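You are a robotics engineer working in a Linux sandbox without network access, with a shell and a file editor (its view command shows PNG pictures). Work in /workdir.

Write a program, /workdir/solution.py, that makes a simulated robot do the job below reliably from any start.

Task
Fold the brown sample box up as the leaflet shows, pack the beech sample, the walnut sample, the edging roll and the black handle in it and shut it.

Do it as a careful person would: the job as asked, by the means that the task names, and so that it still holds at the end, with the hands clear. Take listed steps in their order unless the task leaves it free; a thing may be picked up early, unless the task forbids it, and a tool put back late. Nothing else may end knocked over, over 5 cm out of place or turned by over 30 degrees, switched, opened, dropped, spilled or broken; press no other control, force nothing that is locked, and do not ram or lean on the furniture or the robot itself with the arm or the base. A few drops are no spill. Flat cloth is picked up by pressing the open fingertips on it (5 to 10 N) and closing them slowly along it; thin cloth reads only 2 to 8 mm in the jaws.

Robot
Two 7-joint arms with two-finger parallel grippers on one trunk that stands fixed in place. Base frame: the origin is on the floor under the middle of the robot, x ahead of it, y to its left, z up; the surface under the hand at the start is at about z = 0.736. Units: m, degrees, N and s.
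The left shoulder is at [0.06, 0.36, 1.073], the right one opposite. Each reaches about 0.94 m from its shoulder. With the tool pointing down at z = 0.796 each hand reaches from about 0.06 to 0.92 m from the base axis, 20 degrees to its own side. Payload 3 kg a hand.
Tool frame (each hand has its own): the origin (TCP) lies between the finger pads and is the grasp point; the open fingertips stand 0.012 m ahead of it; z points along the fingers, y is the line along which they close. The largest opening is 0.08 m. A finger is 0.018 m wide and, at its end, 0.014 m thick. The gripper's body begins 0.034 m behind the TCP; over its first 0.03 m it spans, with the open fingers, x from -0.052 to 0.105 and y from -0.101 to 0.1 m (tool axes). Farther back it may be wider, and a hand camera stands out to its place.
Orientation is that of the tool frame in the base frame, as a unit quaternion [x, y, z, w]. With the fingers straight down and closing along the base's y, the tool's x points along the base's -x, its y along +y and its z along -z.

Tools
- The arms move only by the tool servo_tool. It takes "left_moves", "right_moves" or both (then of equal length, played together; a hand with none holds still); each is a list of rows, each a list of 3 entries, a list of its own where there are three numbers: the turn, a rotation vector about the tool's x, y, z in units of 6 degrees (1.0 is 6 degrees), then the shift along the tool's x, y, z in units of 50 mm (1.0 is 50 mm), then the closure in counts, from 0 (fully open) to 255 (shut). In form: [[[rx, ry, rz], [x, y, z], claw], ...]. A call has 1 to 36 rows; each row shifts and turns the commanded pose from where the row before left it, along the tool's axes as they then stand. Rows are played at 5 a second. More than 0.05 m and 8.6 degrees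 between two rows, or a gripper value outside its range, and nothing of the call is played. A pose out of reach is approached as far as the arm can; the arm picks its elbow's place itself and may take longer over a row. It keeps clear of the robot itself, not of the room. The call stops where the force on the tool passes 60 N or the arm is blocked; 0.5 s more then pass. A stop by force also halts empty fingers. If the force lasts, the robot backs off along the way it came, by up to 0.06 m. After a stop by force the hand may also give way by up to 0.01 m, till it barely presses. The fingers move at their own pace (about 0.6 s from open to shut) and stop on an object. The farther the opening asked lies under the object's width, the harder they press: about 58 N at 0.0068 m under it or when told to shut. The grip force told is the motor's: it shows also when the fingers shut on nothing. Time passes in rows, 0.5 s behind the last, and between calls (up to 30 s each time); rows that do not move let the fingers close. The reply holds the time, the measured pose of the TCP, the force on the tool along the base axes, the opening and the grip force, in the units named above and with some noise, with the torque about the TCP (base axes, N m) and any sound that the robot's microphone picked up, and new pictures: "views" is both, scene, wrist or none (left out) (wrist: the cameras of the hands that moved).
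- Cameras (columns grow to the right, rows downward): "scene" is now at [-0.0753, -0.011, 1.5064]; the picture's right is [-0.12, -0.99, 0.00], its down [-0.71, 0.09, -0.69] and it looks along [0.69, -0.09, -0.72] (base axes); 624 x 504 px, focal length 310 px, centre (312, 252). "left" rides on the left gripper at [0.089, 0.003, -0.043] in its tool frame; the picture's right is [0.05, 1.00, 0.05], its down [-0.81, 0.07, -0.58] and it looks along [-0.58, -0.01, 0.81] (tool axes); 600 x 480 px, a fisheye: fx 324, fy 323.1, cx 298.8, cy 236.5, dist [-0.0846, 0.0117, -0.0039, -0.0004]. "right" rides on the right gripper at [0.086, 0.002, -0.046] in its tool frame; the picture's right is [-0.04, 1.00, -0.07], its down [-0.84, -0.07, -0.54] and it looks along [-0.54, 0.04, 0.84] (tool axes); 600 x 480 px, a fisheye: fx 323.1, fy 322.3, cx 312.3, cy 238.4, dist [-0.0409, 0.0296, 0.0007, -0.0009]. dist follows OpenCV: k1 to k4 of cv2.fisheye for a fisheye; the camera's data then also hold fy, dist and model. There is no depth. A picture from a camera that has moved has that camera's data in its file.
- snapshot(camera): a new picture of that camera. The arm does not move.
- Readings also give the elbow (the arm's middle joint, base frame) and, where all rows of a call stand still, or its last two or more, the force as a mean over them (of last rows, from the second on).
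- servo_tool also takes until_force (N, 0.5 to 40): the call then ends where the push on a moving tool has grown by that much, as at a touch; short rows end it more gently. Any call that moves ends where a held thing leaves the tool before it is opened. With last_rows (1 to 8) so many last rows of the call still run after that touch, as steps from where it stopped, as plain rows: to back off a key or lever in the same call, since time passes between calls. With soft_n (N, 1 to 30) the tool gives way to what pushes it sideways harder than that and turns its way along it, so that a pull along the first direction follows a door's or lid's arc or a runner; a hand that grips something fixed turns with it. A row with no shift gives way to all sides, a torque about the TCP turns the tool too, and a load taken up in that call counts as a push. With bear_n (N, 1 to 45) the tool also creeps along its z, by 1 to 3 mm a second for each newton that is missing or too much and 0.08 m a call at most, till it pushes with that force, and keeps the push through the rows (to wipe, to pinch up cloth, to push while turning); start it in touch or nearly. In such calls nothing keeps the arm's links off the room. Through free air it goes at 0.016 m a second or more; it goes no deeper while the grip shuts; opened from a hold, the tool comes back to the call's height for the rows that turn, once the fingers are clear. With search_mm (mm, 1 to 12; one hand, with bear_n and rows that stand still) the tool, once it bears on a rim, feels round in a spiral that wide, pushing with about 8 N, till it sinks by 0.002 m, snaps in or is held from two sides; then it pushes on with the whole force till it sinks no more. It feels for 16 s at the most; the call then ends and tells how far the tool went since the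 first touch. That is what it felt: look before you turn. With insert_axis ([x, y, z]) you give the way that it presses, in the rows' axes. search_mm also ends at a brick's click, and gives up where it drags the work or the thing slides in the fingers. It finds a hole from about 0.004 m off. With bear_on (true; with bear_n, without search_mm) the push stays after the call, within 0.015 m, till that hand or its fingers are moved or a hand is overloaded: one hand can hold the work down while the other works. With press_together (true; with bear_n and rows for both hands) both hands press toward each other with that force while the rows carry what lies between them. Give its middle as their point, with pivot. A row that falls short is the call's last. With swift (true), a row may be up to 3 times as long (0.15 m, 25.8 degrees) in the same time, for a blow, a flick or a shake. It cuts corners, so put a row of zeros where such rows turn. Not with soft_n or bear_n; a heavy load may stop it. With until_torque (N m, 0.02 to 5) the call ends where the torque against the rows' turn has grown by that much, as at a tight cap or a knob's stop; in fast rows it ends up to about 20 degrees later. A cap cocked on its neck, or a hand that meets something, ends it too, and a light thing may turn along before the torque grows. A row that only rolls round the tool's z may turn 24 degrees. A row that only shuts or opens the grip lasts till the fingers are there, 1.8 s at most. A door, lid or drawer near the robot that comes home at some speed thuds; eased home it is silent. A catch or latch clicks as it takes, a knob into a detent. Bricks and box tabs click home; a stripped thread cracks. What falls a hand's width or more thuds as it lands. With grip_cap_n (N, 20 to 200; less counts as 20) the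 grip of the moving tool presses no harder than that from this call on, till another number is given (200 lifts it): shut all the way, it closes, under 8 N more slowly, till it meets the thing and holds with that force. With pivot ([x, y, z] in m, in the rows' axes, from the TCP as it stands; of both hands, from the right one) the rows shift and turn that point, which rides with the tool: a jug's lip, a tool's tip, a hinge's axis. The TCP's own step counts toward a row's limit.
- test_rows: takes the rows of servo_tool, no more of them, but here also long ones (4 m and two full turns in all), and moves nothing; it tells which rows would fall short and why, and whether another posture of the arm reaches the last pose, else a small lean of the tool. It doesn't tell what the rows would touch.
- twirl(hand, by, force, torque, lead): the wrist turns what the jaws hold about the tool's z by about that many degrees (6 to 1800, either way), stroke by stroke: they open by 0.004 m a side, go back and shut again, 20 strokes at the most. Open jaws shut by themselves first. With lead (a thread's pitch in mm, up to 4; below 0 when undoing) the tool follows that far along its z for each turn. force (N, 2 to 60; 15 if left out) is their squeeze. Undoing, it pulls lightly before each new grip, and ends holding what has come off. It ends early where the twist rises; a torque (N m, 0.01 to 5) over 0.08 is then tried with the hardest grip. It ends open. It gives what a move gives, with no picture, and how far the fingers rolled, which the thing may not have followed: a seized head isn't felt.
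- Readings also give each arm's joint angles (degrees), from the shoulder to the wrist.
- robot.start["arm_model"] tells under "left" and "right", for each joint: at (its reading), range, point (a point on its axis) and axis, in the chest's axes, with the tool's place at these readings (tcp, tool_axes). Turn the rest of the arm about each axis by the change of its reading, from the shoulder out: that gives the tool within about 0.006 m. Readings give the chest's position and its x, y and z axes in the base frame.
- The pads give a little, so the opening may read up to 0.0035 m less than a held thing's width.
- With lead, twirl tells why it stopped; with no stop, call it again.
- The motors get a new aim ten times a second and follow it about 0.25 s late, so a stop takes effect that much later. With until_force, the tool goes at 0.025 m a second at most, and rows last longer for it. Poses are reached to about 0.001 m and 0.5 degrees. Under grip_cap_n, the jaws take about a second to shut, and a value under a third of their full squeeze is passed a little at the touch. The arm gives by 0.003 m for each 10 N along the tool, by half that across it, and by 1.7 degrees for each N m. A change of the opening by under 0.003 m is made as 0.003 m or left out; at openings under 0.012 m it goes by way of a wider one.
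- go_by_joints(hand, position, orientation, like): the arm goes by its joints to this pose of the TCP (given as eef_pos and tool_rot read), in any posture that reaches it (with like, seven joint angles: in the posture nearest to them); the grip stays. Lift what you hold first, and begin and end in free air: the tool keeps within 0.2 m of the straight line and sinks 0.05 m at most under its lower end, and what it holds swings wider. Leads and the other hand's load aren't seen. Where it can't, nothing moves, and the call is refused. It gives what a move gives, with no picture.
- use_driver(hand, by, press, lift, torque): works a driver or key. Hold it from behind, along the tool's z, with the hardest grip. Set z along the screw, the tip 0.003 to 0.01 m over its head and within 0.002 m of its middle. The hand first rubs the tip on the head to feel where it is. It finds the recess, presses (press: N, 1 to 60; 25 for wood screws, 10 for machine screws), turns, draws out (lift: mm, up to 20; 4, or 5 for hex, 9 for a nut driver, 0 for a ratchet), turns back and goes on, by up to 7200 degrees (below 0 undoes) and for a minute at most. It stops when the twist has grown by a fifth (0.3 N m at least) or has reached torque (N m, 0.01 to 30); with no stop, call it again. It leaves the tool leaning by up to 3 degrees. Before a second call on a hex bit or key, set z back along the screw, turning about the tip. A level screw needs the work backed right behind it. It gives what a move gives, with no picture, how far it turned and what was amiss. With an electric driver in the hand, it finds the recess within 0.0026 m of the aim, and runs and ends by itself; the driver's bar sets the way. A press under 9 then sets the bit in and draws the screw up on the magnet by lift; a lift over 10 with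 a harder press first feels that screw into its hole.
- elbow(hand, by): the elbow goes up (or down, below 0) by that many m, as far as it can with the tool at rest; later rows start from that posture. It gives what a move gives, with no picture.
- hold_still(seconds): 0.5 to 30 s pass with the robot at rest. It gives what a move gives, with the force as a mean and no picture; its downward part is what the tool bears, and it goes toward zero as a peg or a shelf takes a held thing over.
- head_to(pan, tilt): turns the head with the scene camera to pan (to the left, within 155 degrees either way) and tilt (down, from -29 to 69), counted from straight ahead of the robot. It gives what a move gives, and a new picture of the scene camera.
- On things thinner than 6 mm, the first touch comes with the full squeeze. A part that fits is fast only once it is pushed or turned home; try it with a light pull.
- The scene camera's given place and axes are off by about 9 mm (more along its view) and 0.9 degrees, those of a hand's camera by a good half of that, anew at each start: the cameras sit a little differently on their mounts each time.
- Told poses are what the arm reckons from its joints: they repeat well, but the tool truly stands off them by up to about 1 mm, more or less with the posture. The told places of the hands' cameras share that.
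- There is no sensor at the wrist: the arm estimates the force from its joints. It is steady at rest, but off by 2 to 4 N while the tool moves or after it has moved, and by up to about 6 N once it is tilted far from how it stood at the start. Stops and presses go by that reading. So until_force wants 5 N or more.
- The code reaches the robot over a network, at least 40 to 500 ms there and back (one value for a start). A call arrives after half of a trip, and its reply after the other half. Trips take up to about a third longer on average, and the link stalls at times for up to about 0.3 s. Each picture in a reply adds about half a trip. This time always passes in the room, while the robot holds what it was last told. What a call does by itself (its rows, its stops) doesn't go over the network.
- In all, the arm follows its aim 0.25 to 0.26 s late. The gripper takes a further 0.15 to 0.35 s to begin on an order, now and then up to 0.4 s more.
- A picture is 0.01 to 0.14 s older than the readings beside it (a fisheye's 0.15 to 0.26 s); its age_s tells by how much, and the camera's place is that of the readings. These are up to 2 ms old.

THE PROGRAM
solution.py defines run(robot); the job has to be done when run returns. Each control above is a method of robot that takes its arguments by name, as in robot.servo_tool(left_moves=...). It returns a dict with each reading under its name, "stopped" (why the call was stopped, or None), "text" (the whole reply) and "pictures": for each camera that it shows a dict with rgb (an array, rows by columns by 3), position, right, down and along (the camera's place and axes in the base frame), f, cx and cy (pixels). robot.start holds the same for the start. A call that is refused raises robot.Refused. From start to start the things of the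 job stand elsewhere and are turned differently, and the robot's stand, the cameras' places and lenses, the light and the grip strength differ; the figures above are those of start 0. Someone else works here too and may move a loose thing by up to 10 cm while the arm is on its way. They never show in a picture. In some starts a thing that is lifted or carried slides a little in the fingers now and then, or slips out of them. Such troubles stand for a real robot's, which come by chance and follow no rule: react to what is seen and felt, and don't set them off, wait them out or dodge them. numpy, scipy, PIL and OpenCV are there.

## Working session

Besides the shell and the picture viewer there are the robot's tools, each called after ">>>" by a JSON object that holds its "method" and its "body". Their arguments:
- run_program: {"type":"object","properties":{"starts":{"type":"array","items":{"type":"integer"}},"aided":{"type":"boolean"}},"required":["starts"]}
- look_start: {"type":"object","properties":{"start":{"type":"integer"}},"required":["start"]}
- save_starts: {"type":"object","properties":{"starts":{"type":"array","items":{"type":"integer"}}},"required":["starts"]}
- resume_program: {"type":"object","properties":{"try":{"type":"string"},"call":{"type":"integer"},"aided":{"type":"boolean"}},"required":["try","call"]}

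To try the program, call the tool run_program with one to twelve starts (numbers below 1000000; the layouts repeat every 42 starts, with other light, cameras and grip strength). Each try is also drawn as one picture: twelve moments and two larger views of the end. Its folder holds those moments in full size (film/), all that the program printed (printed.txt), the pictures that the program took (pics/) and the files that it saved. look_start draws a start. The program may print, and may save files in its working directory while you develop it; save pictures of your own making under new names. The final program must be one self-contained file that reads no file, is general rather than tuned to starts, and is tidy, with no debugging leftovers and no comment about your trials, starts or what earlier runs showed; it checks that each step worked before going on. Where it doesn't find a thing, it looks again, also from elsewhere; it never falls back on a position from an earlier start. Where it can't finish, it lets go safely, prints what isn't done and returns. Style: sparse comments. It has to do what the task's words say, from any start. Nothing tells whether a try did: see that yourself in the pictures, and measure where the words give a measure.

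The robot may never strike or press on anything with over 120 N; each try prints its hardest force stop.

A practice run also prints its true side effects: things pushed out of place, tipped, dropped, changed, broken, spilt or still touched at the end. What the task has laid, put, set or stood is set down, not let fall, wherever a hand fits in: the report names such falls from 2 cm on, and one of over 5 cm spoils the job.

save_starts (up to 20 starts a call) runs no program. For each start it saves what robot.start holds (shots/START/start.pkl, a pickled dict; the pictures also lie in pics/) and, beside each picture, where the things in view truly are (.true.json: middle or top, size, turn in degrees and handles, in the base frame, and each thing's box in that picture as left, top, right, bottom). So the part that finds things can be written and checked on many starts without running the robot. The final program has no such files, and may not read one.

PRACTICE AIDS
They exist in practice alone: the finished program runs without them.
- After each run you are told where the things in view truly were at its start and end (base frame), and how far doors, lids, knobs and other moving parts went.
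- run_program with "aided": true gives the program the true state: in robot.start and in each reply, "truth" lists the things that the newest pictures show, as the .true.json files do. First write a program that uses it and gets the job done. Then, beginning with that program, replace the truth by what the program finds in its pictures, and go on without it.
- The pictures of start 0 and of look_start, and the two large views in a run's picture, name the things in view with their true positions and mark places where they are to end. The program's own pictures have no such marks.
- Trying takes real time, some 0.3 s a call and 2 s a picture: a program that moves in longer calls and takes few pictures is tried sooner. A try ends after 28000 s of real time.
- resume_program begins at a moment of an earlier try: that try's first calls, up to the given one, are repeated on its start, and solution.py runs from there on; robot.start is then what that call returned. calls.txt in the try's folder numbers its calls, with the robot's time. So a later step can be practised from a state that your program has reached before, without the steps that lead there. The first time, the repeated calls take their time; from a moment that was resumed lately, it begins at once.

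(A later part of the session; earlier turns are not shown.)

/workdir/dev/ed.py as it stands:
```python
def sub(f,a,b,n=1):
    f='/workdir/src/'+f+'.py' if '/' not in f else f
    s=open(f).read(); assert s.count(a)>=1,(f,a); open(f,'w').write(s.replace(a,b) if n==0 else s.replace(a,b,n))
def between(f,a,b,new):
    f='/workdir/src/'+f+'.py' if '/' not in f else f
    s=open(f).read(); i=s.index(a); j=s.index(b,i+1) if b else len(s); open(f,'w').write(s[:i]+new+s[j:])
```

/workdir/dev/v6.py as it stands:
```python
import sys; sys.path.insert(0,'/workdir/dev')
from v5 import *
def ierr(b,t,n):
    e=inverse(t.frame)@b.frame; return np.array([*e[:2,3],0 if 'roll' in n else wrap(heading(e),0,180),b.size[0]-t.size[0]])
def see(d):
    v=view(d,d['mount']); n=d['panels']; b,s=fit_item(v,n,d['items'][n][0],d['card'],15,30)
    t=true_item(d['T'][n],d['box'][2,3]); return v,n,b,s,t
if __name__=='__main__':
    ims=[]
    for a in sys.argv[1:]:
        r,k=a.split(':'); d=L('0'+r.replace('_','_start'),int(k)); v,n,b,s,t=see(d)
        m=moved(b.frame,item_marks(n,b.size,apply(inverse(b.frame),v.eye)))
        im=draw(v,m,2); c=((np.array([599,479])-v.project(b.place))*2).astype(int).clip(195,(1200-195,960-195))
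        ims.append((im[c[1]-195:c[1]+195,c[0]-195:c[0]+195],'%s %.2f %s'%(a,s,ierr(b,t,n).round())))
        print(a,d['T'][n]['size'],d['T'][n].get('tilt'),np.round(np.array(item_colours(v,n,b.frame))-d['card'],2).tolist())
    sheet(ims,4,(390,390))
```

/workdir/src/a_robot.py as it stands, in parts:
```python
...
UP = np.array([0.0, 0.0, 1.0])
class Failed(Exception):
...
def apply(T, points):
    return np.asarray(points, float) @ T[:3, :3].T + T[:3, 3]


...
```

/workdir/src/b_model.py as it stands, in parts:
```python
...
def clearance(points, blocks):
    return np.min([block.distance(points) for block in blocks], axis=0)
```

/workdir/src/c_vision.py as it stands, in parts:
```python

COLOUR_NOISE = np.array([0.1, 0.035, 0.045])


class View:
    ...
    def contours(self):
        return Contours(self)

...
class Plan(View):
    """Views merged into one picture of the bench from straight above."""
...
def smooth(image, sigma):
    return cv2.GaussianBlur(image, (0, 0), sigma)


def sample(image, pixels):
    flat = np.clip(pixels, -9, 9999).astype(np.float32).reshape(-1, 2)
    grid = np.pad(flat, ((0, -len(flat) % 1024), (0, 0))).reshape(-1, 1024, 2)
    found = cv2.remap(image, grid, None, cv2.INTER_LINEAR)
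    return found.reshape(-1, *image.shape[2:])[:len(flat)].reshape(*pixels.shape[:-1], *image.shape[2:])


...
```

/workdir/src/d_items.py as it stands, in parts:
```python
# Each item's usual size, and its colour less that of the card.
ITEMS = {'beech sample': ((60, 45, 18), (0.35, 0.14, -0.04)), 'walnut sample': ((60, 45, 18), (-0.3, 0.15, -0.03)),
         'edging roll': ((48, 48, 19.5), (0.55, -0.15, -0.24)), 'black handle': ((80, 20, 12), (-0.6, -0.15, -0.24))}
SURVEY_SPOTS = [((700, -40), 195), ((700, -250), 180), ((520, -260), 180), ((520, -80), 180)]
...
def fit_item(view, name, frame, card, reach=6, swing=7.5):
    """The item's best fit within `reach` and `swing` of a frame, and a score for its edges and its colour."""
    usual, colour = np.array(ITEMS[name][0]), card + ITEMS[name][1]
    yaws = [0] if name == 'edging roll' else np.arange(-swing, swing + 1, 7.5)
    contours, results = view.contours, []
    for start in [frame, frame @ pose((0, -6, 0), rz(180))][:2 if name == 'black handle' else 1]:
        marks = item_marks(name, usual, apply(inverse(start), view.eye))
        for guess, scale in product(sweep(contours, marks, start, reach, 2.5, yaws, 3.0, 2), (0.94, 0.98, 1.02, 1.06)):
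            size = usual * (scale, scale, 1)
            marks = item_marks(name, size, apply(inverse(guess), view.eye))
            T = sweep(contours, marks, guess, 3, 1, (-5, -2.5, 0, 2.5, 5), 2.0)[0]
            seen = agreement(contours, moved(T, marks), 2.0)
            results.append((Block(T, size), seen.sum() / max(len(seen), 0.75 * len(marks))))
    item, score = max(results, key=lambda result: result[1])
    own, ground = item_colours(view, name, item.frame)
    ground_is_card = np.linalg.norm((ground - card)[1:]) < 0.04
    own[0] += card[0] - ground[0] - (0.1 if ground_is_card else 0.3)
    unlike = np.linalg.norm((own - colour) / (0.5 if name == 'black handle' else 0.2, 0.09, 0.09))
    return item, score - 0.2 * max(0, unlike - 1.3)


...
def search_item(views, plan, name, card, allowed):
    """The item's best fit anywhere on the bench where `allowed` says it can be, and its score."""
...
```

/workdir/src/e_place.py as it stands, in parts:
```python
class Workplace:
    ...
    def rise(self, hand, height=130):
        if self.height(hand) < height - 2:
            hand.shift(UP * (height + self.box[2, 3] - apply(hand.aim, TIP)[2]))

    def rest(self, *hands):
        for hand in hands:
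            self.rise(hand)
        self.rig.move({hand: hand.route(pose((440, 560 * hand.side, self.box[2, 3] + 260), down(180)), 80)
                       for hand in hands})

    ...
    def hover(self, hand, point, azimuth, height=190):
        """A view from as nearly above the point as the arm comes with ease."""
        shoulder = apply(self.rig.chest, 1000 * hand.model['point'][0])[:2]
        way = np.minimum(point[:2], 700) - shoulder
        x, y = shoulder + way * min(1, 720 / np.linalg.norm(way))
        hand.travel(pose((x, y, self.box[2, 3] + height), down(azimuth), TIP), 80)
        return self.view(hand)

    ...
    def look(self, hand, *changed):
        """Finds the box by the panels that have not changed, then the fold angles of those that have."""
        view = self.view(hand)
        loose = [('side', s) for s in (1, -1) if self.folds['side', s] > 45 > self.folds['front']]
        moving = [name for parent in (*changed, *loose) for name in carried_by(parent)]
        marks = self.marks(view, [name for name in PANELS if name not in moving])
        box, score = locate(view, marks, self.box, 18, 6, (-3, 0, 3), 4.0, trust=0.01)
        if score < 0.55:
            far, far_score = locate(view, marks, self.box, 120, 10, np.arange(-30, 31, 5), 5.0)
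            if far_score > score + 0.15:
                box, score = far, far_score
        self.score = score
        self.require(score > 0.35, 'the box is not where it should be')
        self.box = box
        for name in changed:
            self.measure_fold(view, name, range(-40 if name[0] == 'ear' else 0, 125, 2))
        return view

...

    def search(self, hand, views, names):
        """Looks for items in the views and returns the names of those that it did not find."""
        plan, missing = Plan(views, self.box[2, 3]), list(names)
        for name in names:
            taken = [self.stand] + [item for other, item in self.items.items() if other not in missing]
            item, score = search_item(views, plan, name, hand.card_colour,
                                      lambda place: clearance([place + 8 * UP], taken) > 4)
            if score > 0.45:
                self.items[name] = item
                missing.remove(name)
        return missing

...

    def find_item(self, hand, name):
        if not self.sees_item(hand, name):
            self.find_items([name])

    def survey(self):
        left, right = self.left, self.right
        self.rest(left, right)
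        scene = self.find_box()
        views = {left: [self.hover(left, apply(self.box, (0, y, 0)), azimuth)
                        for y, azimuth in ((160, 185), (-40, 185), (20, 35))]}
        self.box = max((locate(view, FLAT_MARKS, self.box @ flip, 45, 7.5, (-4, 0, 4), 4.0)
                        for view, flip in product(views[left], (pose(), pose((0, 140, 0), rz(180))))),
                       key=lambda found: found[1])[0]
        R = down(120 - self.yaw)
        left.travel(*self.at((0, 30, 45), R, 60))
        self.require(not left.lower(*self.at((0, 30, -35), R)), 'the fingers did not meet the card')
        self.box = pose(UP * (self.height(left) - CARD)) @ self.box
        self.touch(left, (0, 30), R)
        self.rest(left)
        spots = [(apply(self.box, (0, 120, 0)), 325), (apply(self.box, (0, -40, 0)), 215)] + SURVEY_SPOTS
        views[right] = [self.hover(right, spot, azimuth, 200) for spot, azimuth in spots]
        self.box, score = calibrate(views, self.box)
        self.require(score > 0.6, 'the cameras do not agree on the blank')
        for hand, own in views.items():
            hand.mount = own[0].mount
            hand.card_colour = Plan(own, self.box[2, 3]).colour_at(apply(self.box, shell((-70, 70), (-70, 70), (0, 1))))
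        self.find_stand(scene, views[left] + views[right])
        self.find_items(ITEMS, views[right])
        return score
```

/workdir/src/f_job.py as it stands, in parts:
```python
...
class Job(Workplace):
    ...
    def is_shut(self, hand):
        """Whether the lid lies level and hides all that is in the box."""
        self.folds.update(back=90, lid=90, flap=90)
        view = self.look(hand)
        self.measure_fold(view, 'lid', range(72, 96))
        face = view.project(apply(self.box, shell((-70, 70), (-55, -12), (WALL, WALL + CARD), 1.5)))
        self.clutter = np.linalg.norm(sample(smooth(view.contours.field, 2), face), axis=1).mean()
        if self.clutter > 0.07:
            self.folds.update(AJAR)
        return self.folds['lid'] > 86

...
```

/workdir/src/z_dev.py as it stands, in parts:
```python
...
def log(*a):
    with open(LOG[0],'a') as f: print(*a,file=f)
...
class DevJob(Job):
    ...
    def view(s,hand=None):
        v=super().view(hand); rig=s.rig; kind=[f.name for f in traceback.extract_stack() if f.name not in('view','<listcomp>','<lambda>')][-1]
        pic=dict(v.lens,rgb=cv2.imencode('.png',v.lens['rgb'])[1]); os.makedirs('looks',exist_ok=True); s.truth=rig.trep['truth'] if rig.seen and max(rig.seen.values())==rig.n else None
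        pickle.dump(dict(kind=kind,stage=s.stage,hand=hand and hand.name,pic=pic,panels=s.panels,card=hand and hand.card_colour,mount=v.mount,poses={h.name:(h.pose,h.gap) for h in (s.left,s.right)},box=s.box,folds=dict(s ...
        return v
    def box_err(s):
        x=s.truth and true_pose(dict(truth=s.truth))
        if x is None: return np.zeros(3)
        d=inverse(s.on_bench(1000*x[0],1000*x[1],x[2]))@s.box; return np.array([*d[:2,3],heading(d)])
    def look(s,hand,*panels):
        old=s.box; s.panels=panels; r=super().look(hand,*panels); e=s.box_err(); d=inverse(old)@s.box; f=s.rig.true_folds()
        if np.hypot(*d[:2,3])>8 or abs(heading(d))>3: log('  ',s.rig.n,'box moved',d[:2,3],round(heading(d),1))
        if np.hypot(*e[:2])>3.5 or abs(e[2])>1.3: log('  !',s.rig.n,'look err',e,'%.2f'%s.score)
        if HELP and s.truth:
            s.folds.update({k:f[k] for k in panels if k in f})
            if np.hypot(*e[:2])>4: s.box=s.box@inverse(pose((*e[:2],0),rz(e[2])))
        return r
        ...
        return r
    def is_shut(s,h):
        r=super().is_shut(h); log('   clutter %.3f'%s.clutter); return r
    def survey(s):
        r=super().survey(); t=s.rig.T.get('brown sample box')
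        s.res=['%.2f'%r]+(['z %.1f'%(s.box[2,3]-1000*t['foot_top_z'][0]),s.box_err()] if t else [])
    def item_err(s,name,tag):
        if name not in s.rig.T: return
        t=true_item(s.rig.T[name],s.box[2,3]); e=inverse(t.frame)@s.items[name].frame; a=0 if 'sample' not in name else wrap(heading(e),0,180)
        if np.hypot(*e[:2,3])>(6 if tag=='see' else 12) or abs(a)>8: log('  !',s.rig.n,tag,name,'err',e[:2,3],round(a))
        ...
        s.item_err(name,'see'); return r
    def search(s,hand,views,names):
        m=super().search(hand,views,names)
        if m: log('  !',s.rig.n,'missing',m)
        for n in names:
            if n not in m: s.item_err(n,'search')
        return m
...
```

```bash
cd /workdir; python3 - <<'E'
import sys; sys.path.insert(0,'dev')
from ed import *
sub('d_items',"(-0.3, 0.15, -0.03)","(-0.22, 0.14, -0.04)")
sub('d_items',"(0.35, 0.14, -0.04)","(0.38, 0.14, -0.04)")
sub('d_items',"""    own[0] += card[0] - ground[0] - (0.1 if ground_is_card else 0.3)
    unlike = np.linalg.norm((own - colour) / (0.5 if name == 'black handle' else 0.2, 0.09, 0.09))
""","""    tint = np.interp(own[0], OVEREXPOSED, (0.09, 0.2))
    own[0] += card[0] - ground[0] - (0.1 if ground_is_card else 0.3)
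    unlike = np.linalg.norm((own - colour) / (0.5 if name == 'black handle' else 0.2, tint, tint))
""")
sub('c_vision',"COLOUR_NOISE = np.array([0.1, 0.035, 0.045])\n","COLOUR_NOISE = np.array([0.1, 0.035, 0.045])\nOVEREXPOSED = np.log([200, 230])\n")
between('e_place',"    def search(self","    def find_item(self",'''    def search(self, views, names, least):
        """Finds items in the views, the clearest first. Returns the names of those that it did not find."""
        plan, missing = Plan(views, self.box[2, 3]), list(names)

        def vacant(place):
            known = [item for name, item in self.items.items() if name not in missing]
            return clearance([place + 8 * UP], [self.stand] + known) > 4

        while missing:
            fits = {name: search_item(views, plan, name, self.right.card_colour, vacant) for name in missing}
            name = max(fits, key=lambda name: fits[name][1])
            if fits[name][1] < least:
                break
            self.items[name] = fits[name][0]
            missing.remove(name)
        return missing

    def find_items(self, names, views=()):
        right, views = self.right, list(views)
        self.rest(self.left)
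        self.rise(right)
        over_box = [(apply(self.box, (0, y, 0)), azimuth) for y, azimuth in ((10, 280), (-120, 200), (-60, 330))]
        further = [((660, -380), 215), ((640, -200), 270), ((420, -180), 300)]
        for spots, least in (([] if views else SURVEY_SPOTS, 0.45), (over_box, 0.42), (further, 0.33)):
            views += [self.hover(right, spot, azimuth, 200) for spot, azimuth in spots]
            names = self.search(views, names, least)
            if not names:
                return
        raise Failed(f'the {names[0]} was not found')

    def sees_item(self, hand, name):
        """Whether an item lies about where it should. The nearer its fit, the fainter it may be."""
        expected = self.items[name]
        item, score = fit_item(self.view(hand), name, expected.frame, hand.card_colour, 15, 30)
        seen = score > min(0.42, 0.22 + 0.018 * np.linalg.norm(item.place - expected.place))
        if seen:
            self.items[name] = item
        return seen

''')
sub('e_place',"        self.score = score\n","")
sub('e_place',"        self.find_items(ITEMS, views[right])\n        return score\n","        self.find_items(ITEMS, views[right])\n")
sub('f_job',"""        self.clutter = np.linalg.norm(sample(smooth(view.contours.field, 2), face), axis=1).mean()
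        if self.clutter > 0.07:
""","""        if np.linalg.norm(sample(smooth(view.contours.field, 2), face), axis=1).mean() > 0.07:
""")
sub('z_dev',",e,'%.2f'%s.score)",",e)")
between('z_dev',"    def is_shut(s,h)","    def item_err",'''    def survey(s):
        super().survey(); t=s.rig.T.get('brown sample box')
        s.res=(['z %.1f'%(s.box[2,3]-1000*t['foot_top_z'][0]),s.box_err()] if t else [])
''')
sub('z_dev',"def search(s,hand,views,names):\n        m=super().search(hand,views,names)","def search(s,views,names,least):\n        m=super().search(views,names,least)")
E
dev/build "RETRY=True"; time python3 dev/v4.py '057*'
```

```text
43 | be 0.84/0.54 2 | wa 0.81/0.50 2 | ed 0.91/0.00 2 | bl 0.64/0.19 2 7s
46 | be 0.81/0.53 0 | wa 0.74/0.53 1 | ed 0.89/0.14 2 | bl 0.54/0.21 2 6s
47 | be 0.85/0.46 1 | wa 0.83/0.52 2 | ed 0.92/0.00 1 | bl 0.68/0.23 1 6s
50 | be 0.82/0.66 0 | wa 0.82/0.46 1 | ed 0.93/0.16 1 | bl 0.56/0.15 1 6s
52 | be 0.62/0.32 0 | wa 0.79/0.16 1 | ed 0.89/0.21 1 | bl 0.70/0.00 1 6s
56 | be 0.82/0.58 1 | wa 0.76/0.44 1 | ed 0.91/0.19 0 | bl 0.53/0.14 2 6s
59 | be 0.74/0.52 2 | wa 0.84/0.41 1 | ed 0.92/0.00 1 | bl 0.71/0.29 2 7s
65 | be 0.86/0.59 2 | wa 0.85/0.45 1 | ed 0.92/0.29 2 | bl 0.68/0.24 1 9s
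66 | be 0.82/0.26 1 | wa 0.73/0.59 2[752.   2.] | ed 0.90/0.00 1 | bl 0.61/0.27 1 6s
67 | be 0.86/0.37 0 | wa 0.72/0.55 2 | ed 0.91/0.00 0 | bl 0.69/0.29 1 6s
real	1m5.898s
user	1m7.172s
sys	0m1.101s
```

```bash
cd /workdir; cat > dev/final <<'E'
#!/bin/bash
cd /workdir; cat src/[a-y]_*.py > solution.py; python3 -c "import ast;ast.parse(open('solution.py').read())"; awk 'length>120{print FILENAME":"FNR": long"}' src/[a-y]_*.py; wc -l solution.py
E
chmod +x dev/final; dev/final
```

```text
src/f_job.py:103: long
1534 solution.py
```

>>> {"method": "run_program", "body": {"starts": [98,90]}}

```text
start 98: the program ran to its end; ended at 1045 s after 563 calls; force stops 0; side effects: none; picture: runs/058_start98/film.png
truly, at the start (base frame, m): brown sample box middle [0.605, 0.275, 0.741], turned -17.0 degrees; beech sample middle [0.696, -0.026, 0.748], turned 70.0 degrees; brown sample box inside top [0.606, 0.277, 0.742], turned -17.0 degrees; walnut sample middle [0.761, -0.179, 0.748], turned -12.0 degrees; edging roll middle [0.525, -0.026, 0.749], turned -10.0 degrees; black handle middle [0.844, 0.087, 0.745], turned -67.0 degrees; brown sample box left side middle [0.499, 0.308, 0.741], turned to 0.0 degrees (shut 90.0, open 0.0); brown sample box left back ear middle [0.53, 0.409, 0.741], turned to 0.0 degrees (shut 90.0, open 0.0); brown sample box back wall middle [0.636, 0.377, 0.741], turned to -0.0 degrees (shut 90.0, open 0.0); brown sample box left front ear middle [0.468, 0.205, 0.741], turned to -0.0 degrees (shut 90.0, open 0.0); brown sample box left lid wing middle [0.57, 0.506, 0.741], turned to 0.0 degrees (shut 90.0, open 0.0); brown sample box front wall middle [0.574, 0.173, 0.741], turned to -0.0 degrees (shut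 90.0, open 0.0); brown sample box lid middle [0.666, 0.473, 0.741], turned to 0.0 degrees (shut 90.0, open 0.0); brown sample box wall top middle [0.566, 0.147, 0.741], turned to -0.0 degrees (shut 90.0, open 0.0); brown sample box right side middle [0.712, 0.243, 0.741], turned to 0.0 degrees (shut 90.0, open 0.0); brown sample box right back ear middle [0.742, 0.344, 0.741], turned to 0.0 degrees (shut 90.0, open 0.0)
truly, at the end (base frame, m): brown sample box middle [0.547, 0.066, 0.741], turned 9.0 degrees; aerial coupler middle [0.571, -0.398, 0.758], turned -84.0 degrees; large grommet cover middle [0.642, -0.403, 0.757], turned -84.0 degrees; large grommet middle [0.726, -0.394, 0.754], turned -84.0 degrees
truly, parts that move: brown sample box left side turns from 90 (shut) to 0 (open) degrees: 0 at the start, 0 to 149.8 on the way, 90.1 at the end; brown sample box left back ear turns from 90 (shut) to 0 (open) degrees: 0 at the start, -40.8 to 155.4 on the way, 89.4 at the end; brown sample box back wall turns from 90 (shut) to 0 (open) degrees: -0 at the start, -1.9 to 90.6 on the way, 87.4 at the end; brown sample box left front ear turns from 90 (shut) to 0 (open) degrees: -0 at the start, -40.9 to 147.4 on the way, 89.6 at the end; brown sample box left lid wing turns from 90 (shut) to 0 (open) degrees: 0 at the start, 0 to 155.8 on the way, 92 at the end; brown sample box front wall turns from 90 (shut) to 0 (open) degrees: -0 at the start, -1 to 90.9 on the way, 89.4 at the end; brown sample box lid turns from 90 (shut) to 0 (open) degrees: 0 at the start, -0.8 to 92.1 on the way, 92.1 at the end; brown sample box wall top turns from 90 (shut) to 0 (open) degrees: -0 at the start, -1.5 to 97.9 on the way, 89.5 at the end
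The box is folded, packed and shut.

start 90: the program ran to its end; ended at 912 s after 517 calls; force stops 0; side effects: none; picture: runs/058_start90/film.png
truly, at the start (base frame, m): brown sample box middle [0.676, 0.177, 0.738], turned 33.0 degrees; beech sample middle [0.817, -0.293, 0.745], turned 107.0 degrees; brown sample box inside top [0.675, 0.178, 0.74], turned 33.0 degrees; walnut sample middle [0.562, -0.114, 0.745], turned 150.0 degrees; edging roll middle [0.767, -0.17, 0.747], turned 13.0 degrees; black handle middle [0.481, -0.233, 0.743], turned -88.0 degrees; brown sample box back wall middle [0.618, 0.266, 0.738], turned to -0.0 degrees (shut 90.0, open 0.0); brown sample box right back ear middle [0.711, 0.326, 0.738], turned to 0.0 degrees (shut 90.0, open 0.0); brown sample box lid middle [0.563, 0.351, 0.738], turned to 0.0 degrees (shut 90.0, open 0.0); brown sample box left back ear middle [0.525, 0.205, 0.738], turned to 0.0 degrees (shut 90.0, open 0.0); brown sample box right lid wing middle [0.646, 0.408, 0.738], turned to 0.0 degrees (shut 90.0, open 0.0); brown sample box right side middle [0.769, 0.238, 0.738], turned to 0.0 degrees (shut 90.0, open 0.0); brown sample box left lid wing middle [0.477, 0.298, 0.738], turned to 0.0 degrees (shut 90.0, open 0.0); brown sample box left side middle [0.583, 0.116, 0.738], turned to 0.0 degrees (shut 90.0, open 0.0); brown sample box lid flap middle [0.51, 0.431, 0.738], turned to 0.0 degrees (shut 90.0, open 0.0); brown sample box front wall middle [0.734, 0.088, 0.738], turned to -0.0 degrees (shut 90.0, open 0.0)
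truly, at the end (base frame, m): brown sample box middle [0.545, 0.066, 0.738], turned 10.0 degrees; aerial coupler middle [0.476, -0.541, 0.756], turned -96.0 degrees; large grommet cover middle [0.545, -0.561, 0.755], turned -96.0 degrees; large grommet middle [0.629, -0.57, 0.752], turned -96.0 degrees
truly, parts that move: brown sample box back wall turns from 90 (shut) to 0 (open) degrees: -0 at the start, -1.9 to 90.5 on the way, 87.4 at the end; brown sample box right back ear turns from 90 (shut) to 0 (open) degrees: 0 at the start, -53 to 152.9 on the way, 89.4 at the end; brown sample box lid turns from 90 (shut) to 0 (open) degrees: 0 at the start, -0.8 to 91.9 on the way, 91.9 at the end; brown sample box left back ear turns from 90 (shut) to 0 (open) degrees: 0 at the start, -59.6 to 151.7 on the way, 89.4 at the end; brown sample box right lid wing turns from 90 (shut) to 0 (open) degrees: 0 at the start, 0 to 155.8 on the way, 92 at the end; brown sample box right side turns from 90 (shut) to 0 (open) degrees: 0 at the start, 0 to 152.9 on the way, 90.3 at the end; brown sample box left lid wing turns from 90 (shut) to 0 (open) degrees: 0 at the start, 0 to 156.1 on the way, 92 at the end; brown sample box left side turns from 90 (shut) to 0 (open) degrees: 0 at the start, 0 to 155 on the way, 89.2 at the end
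The box is folded, packed and shut.
```

View /workdir/runs/058_start98/film.png

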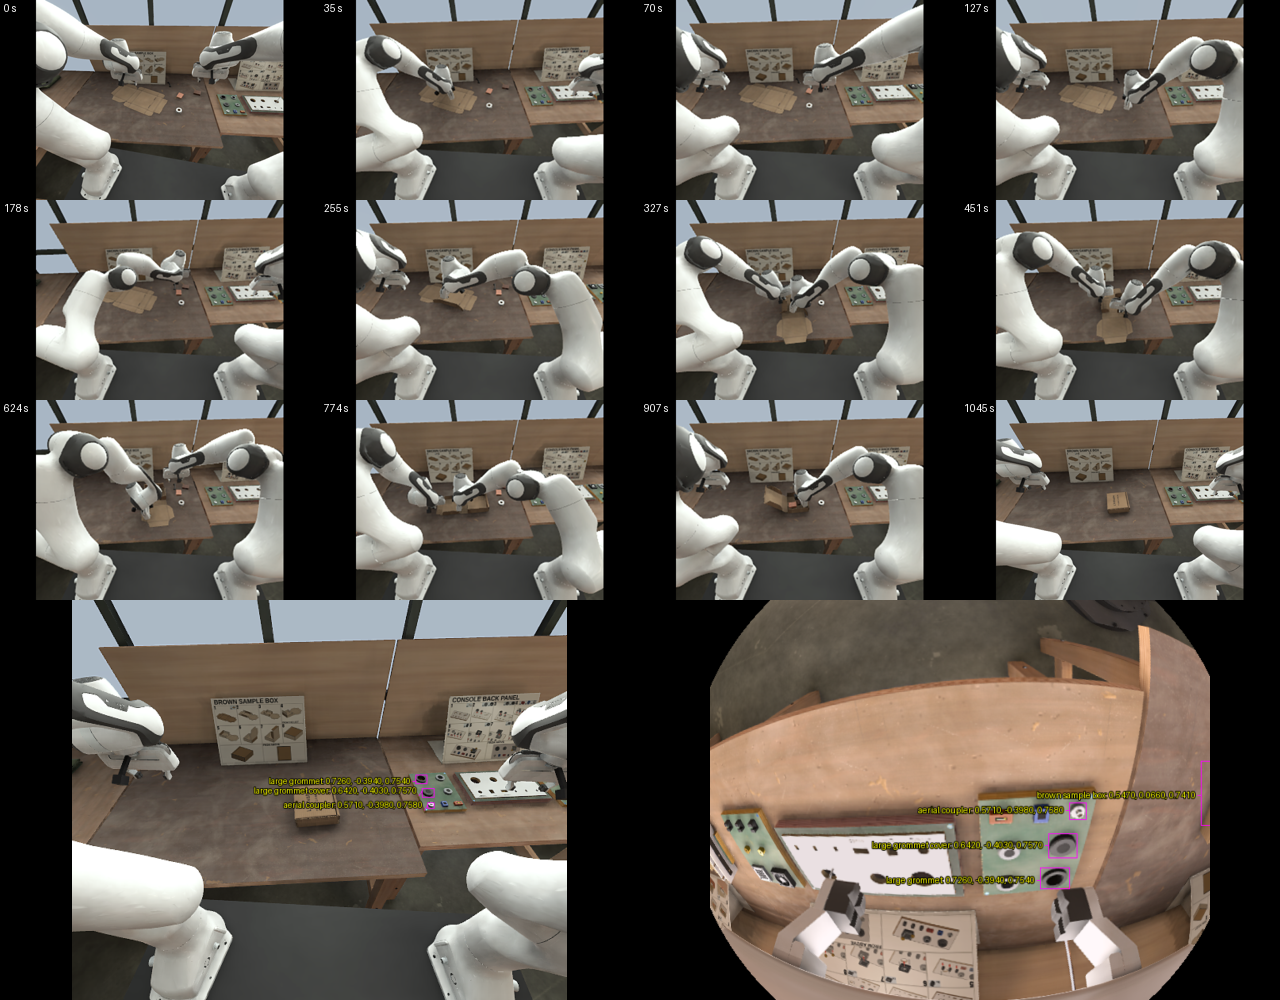

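```bash
cd /workdir; cp solution.py dev/solution_058.py; dev/build "RETRY=True"
```

```text
(no output)
```

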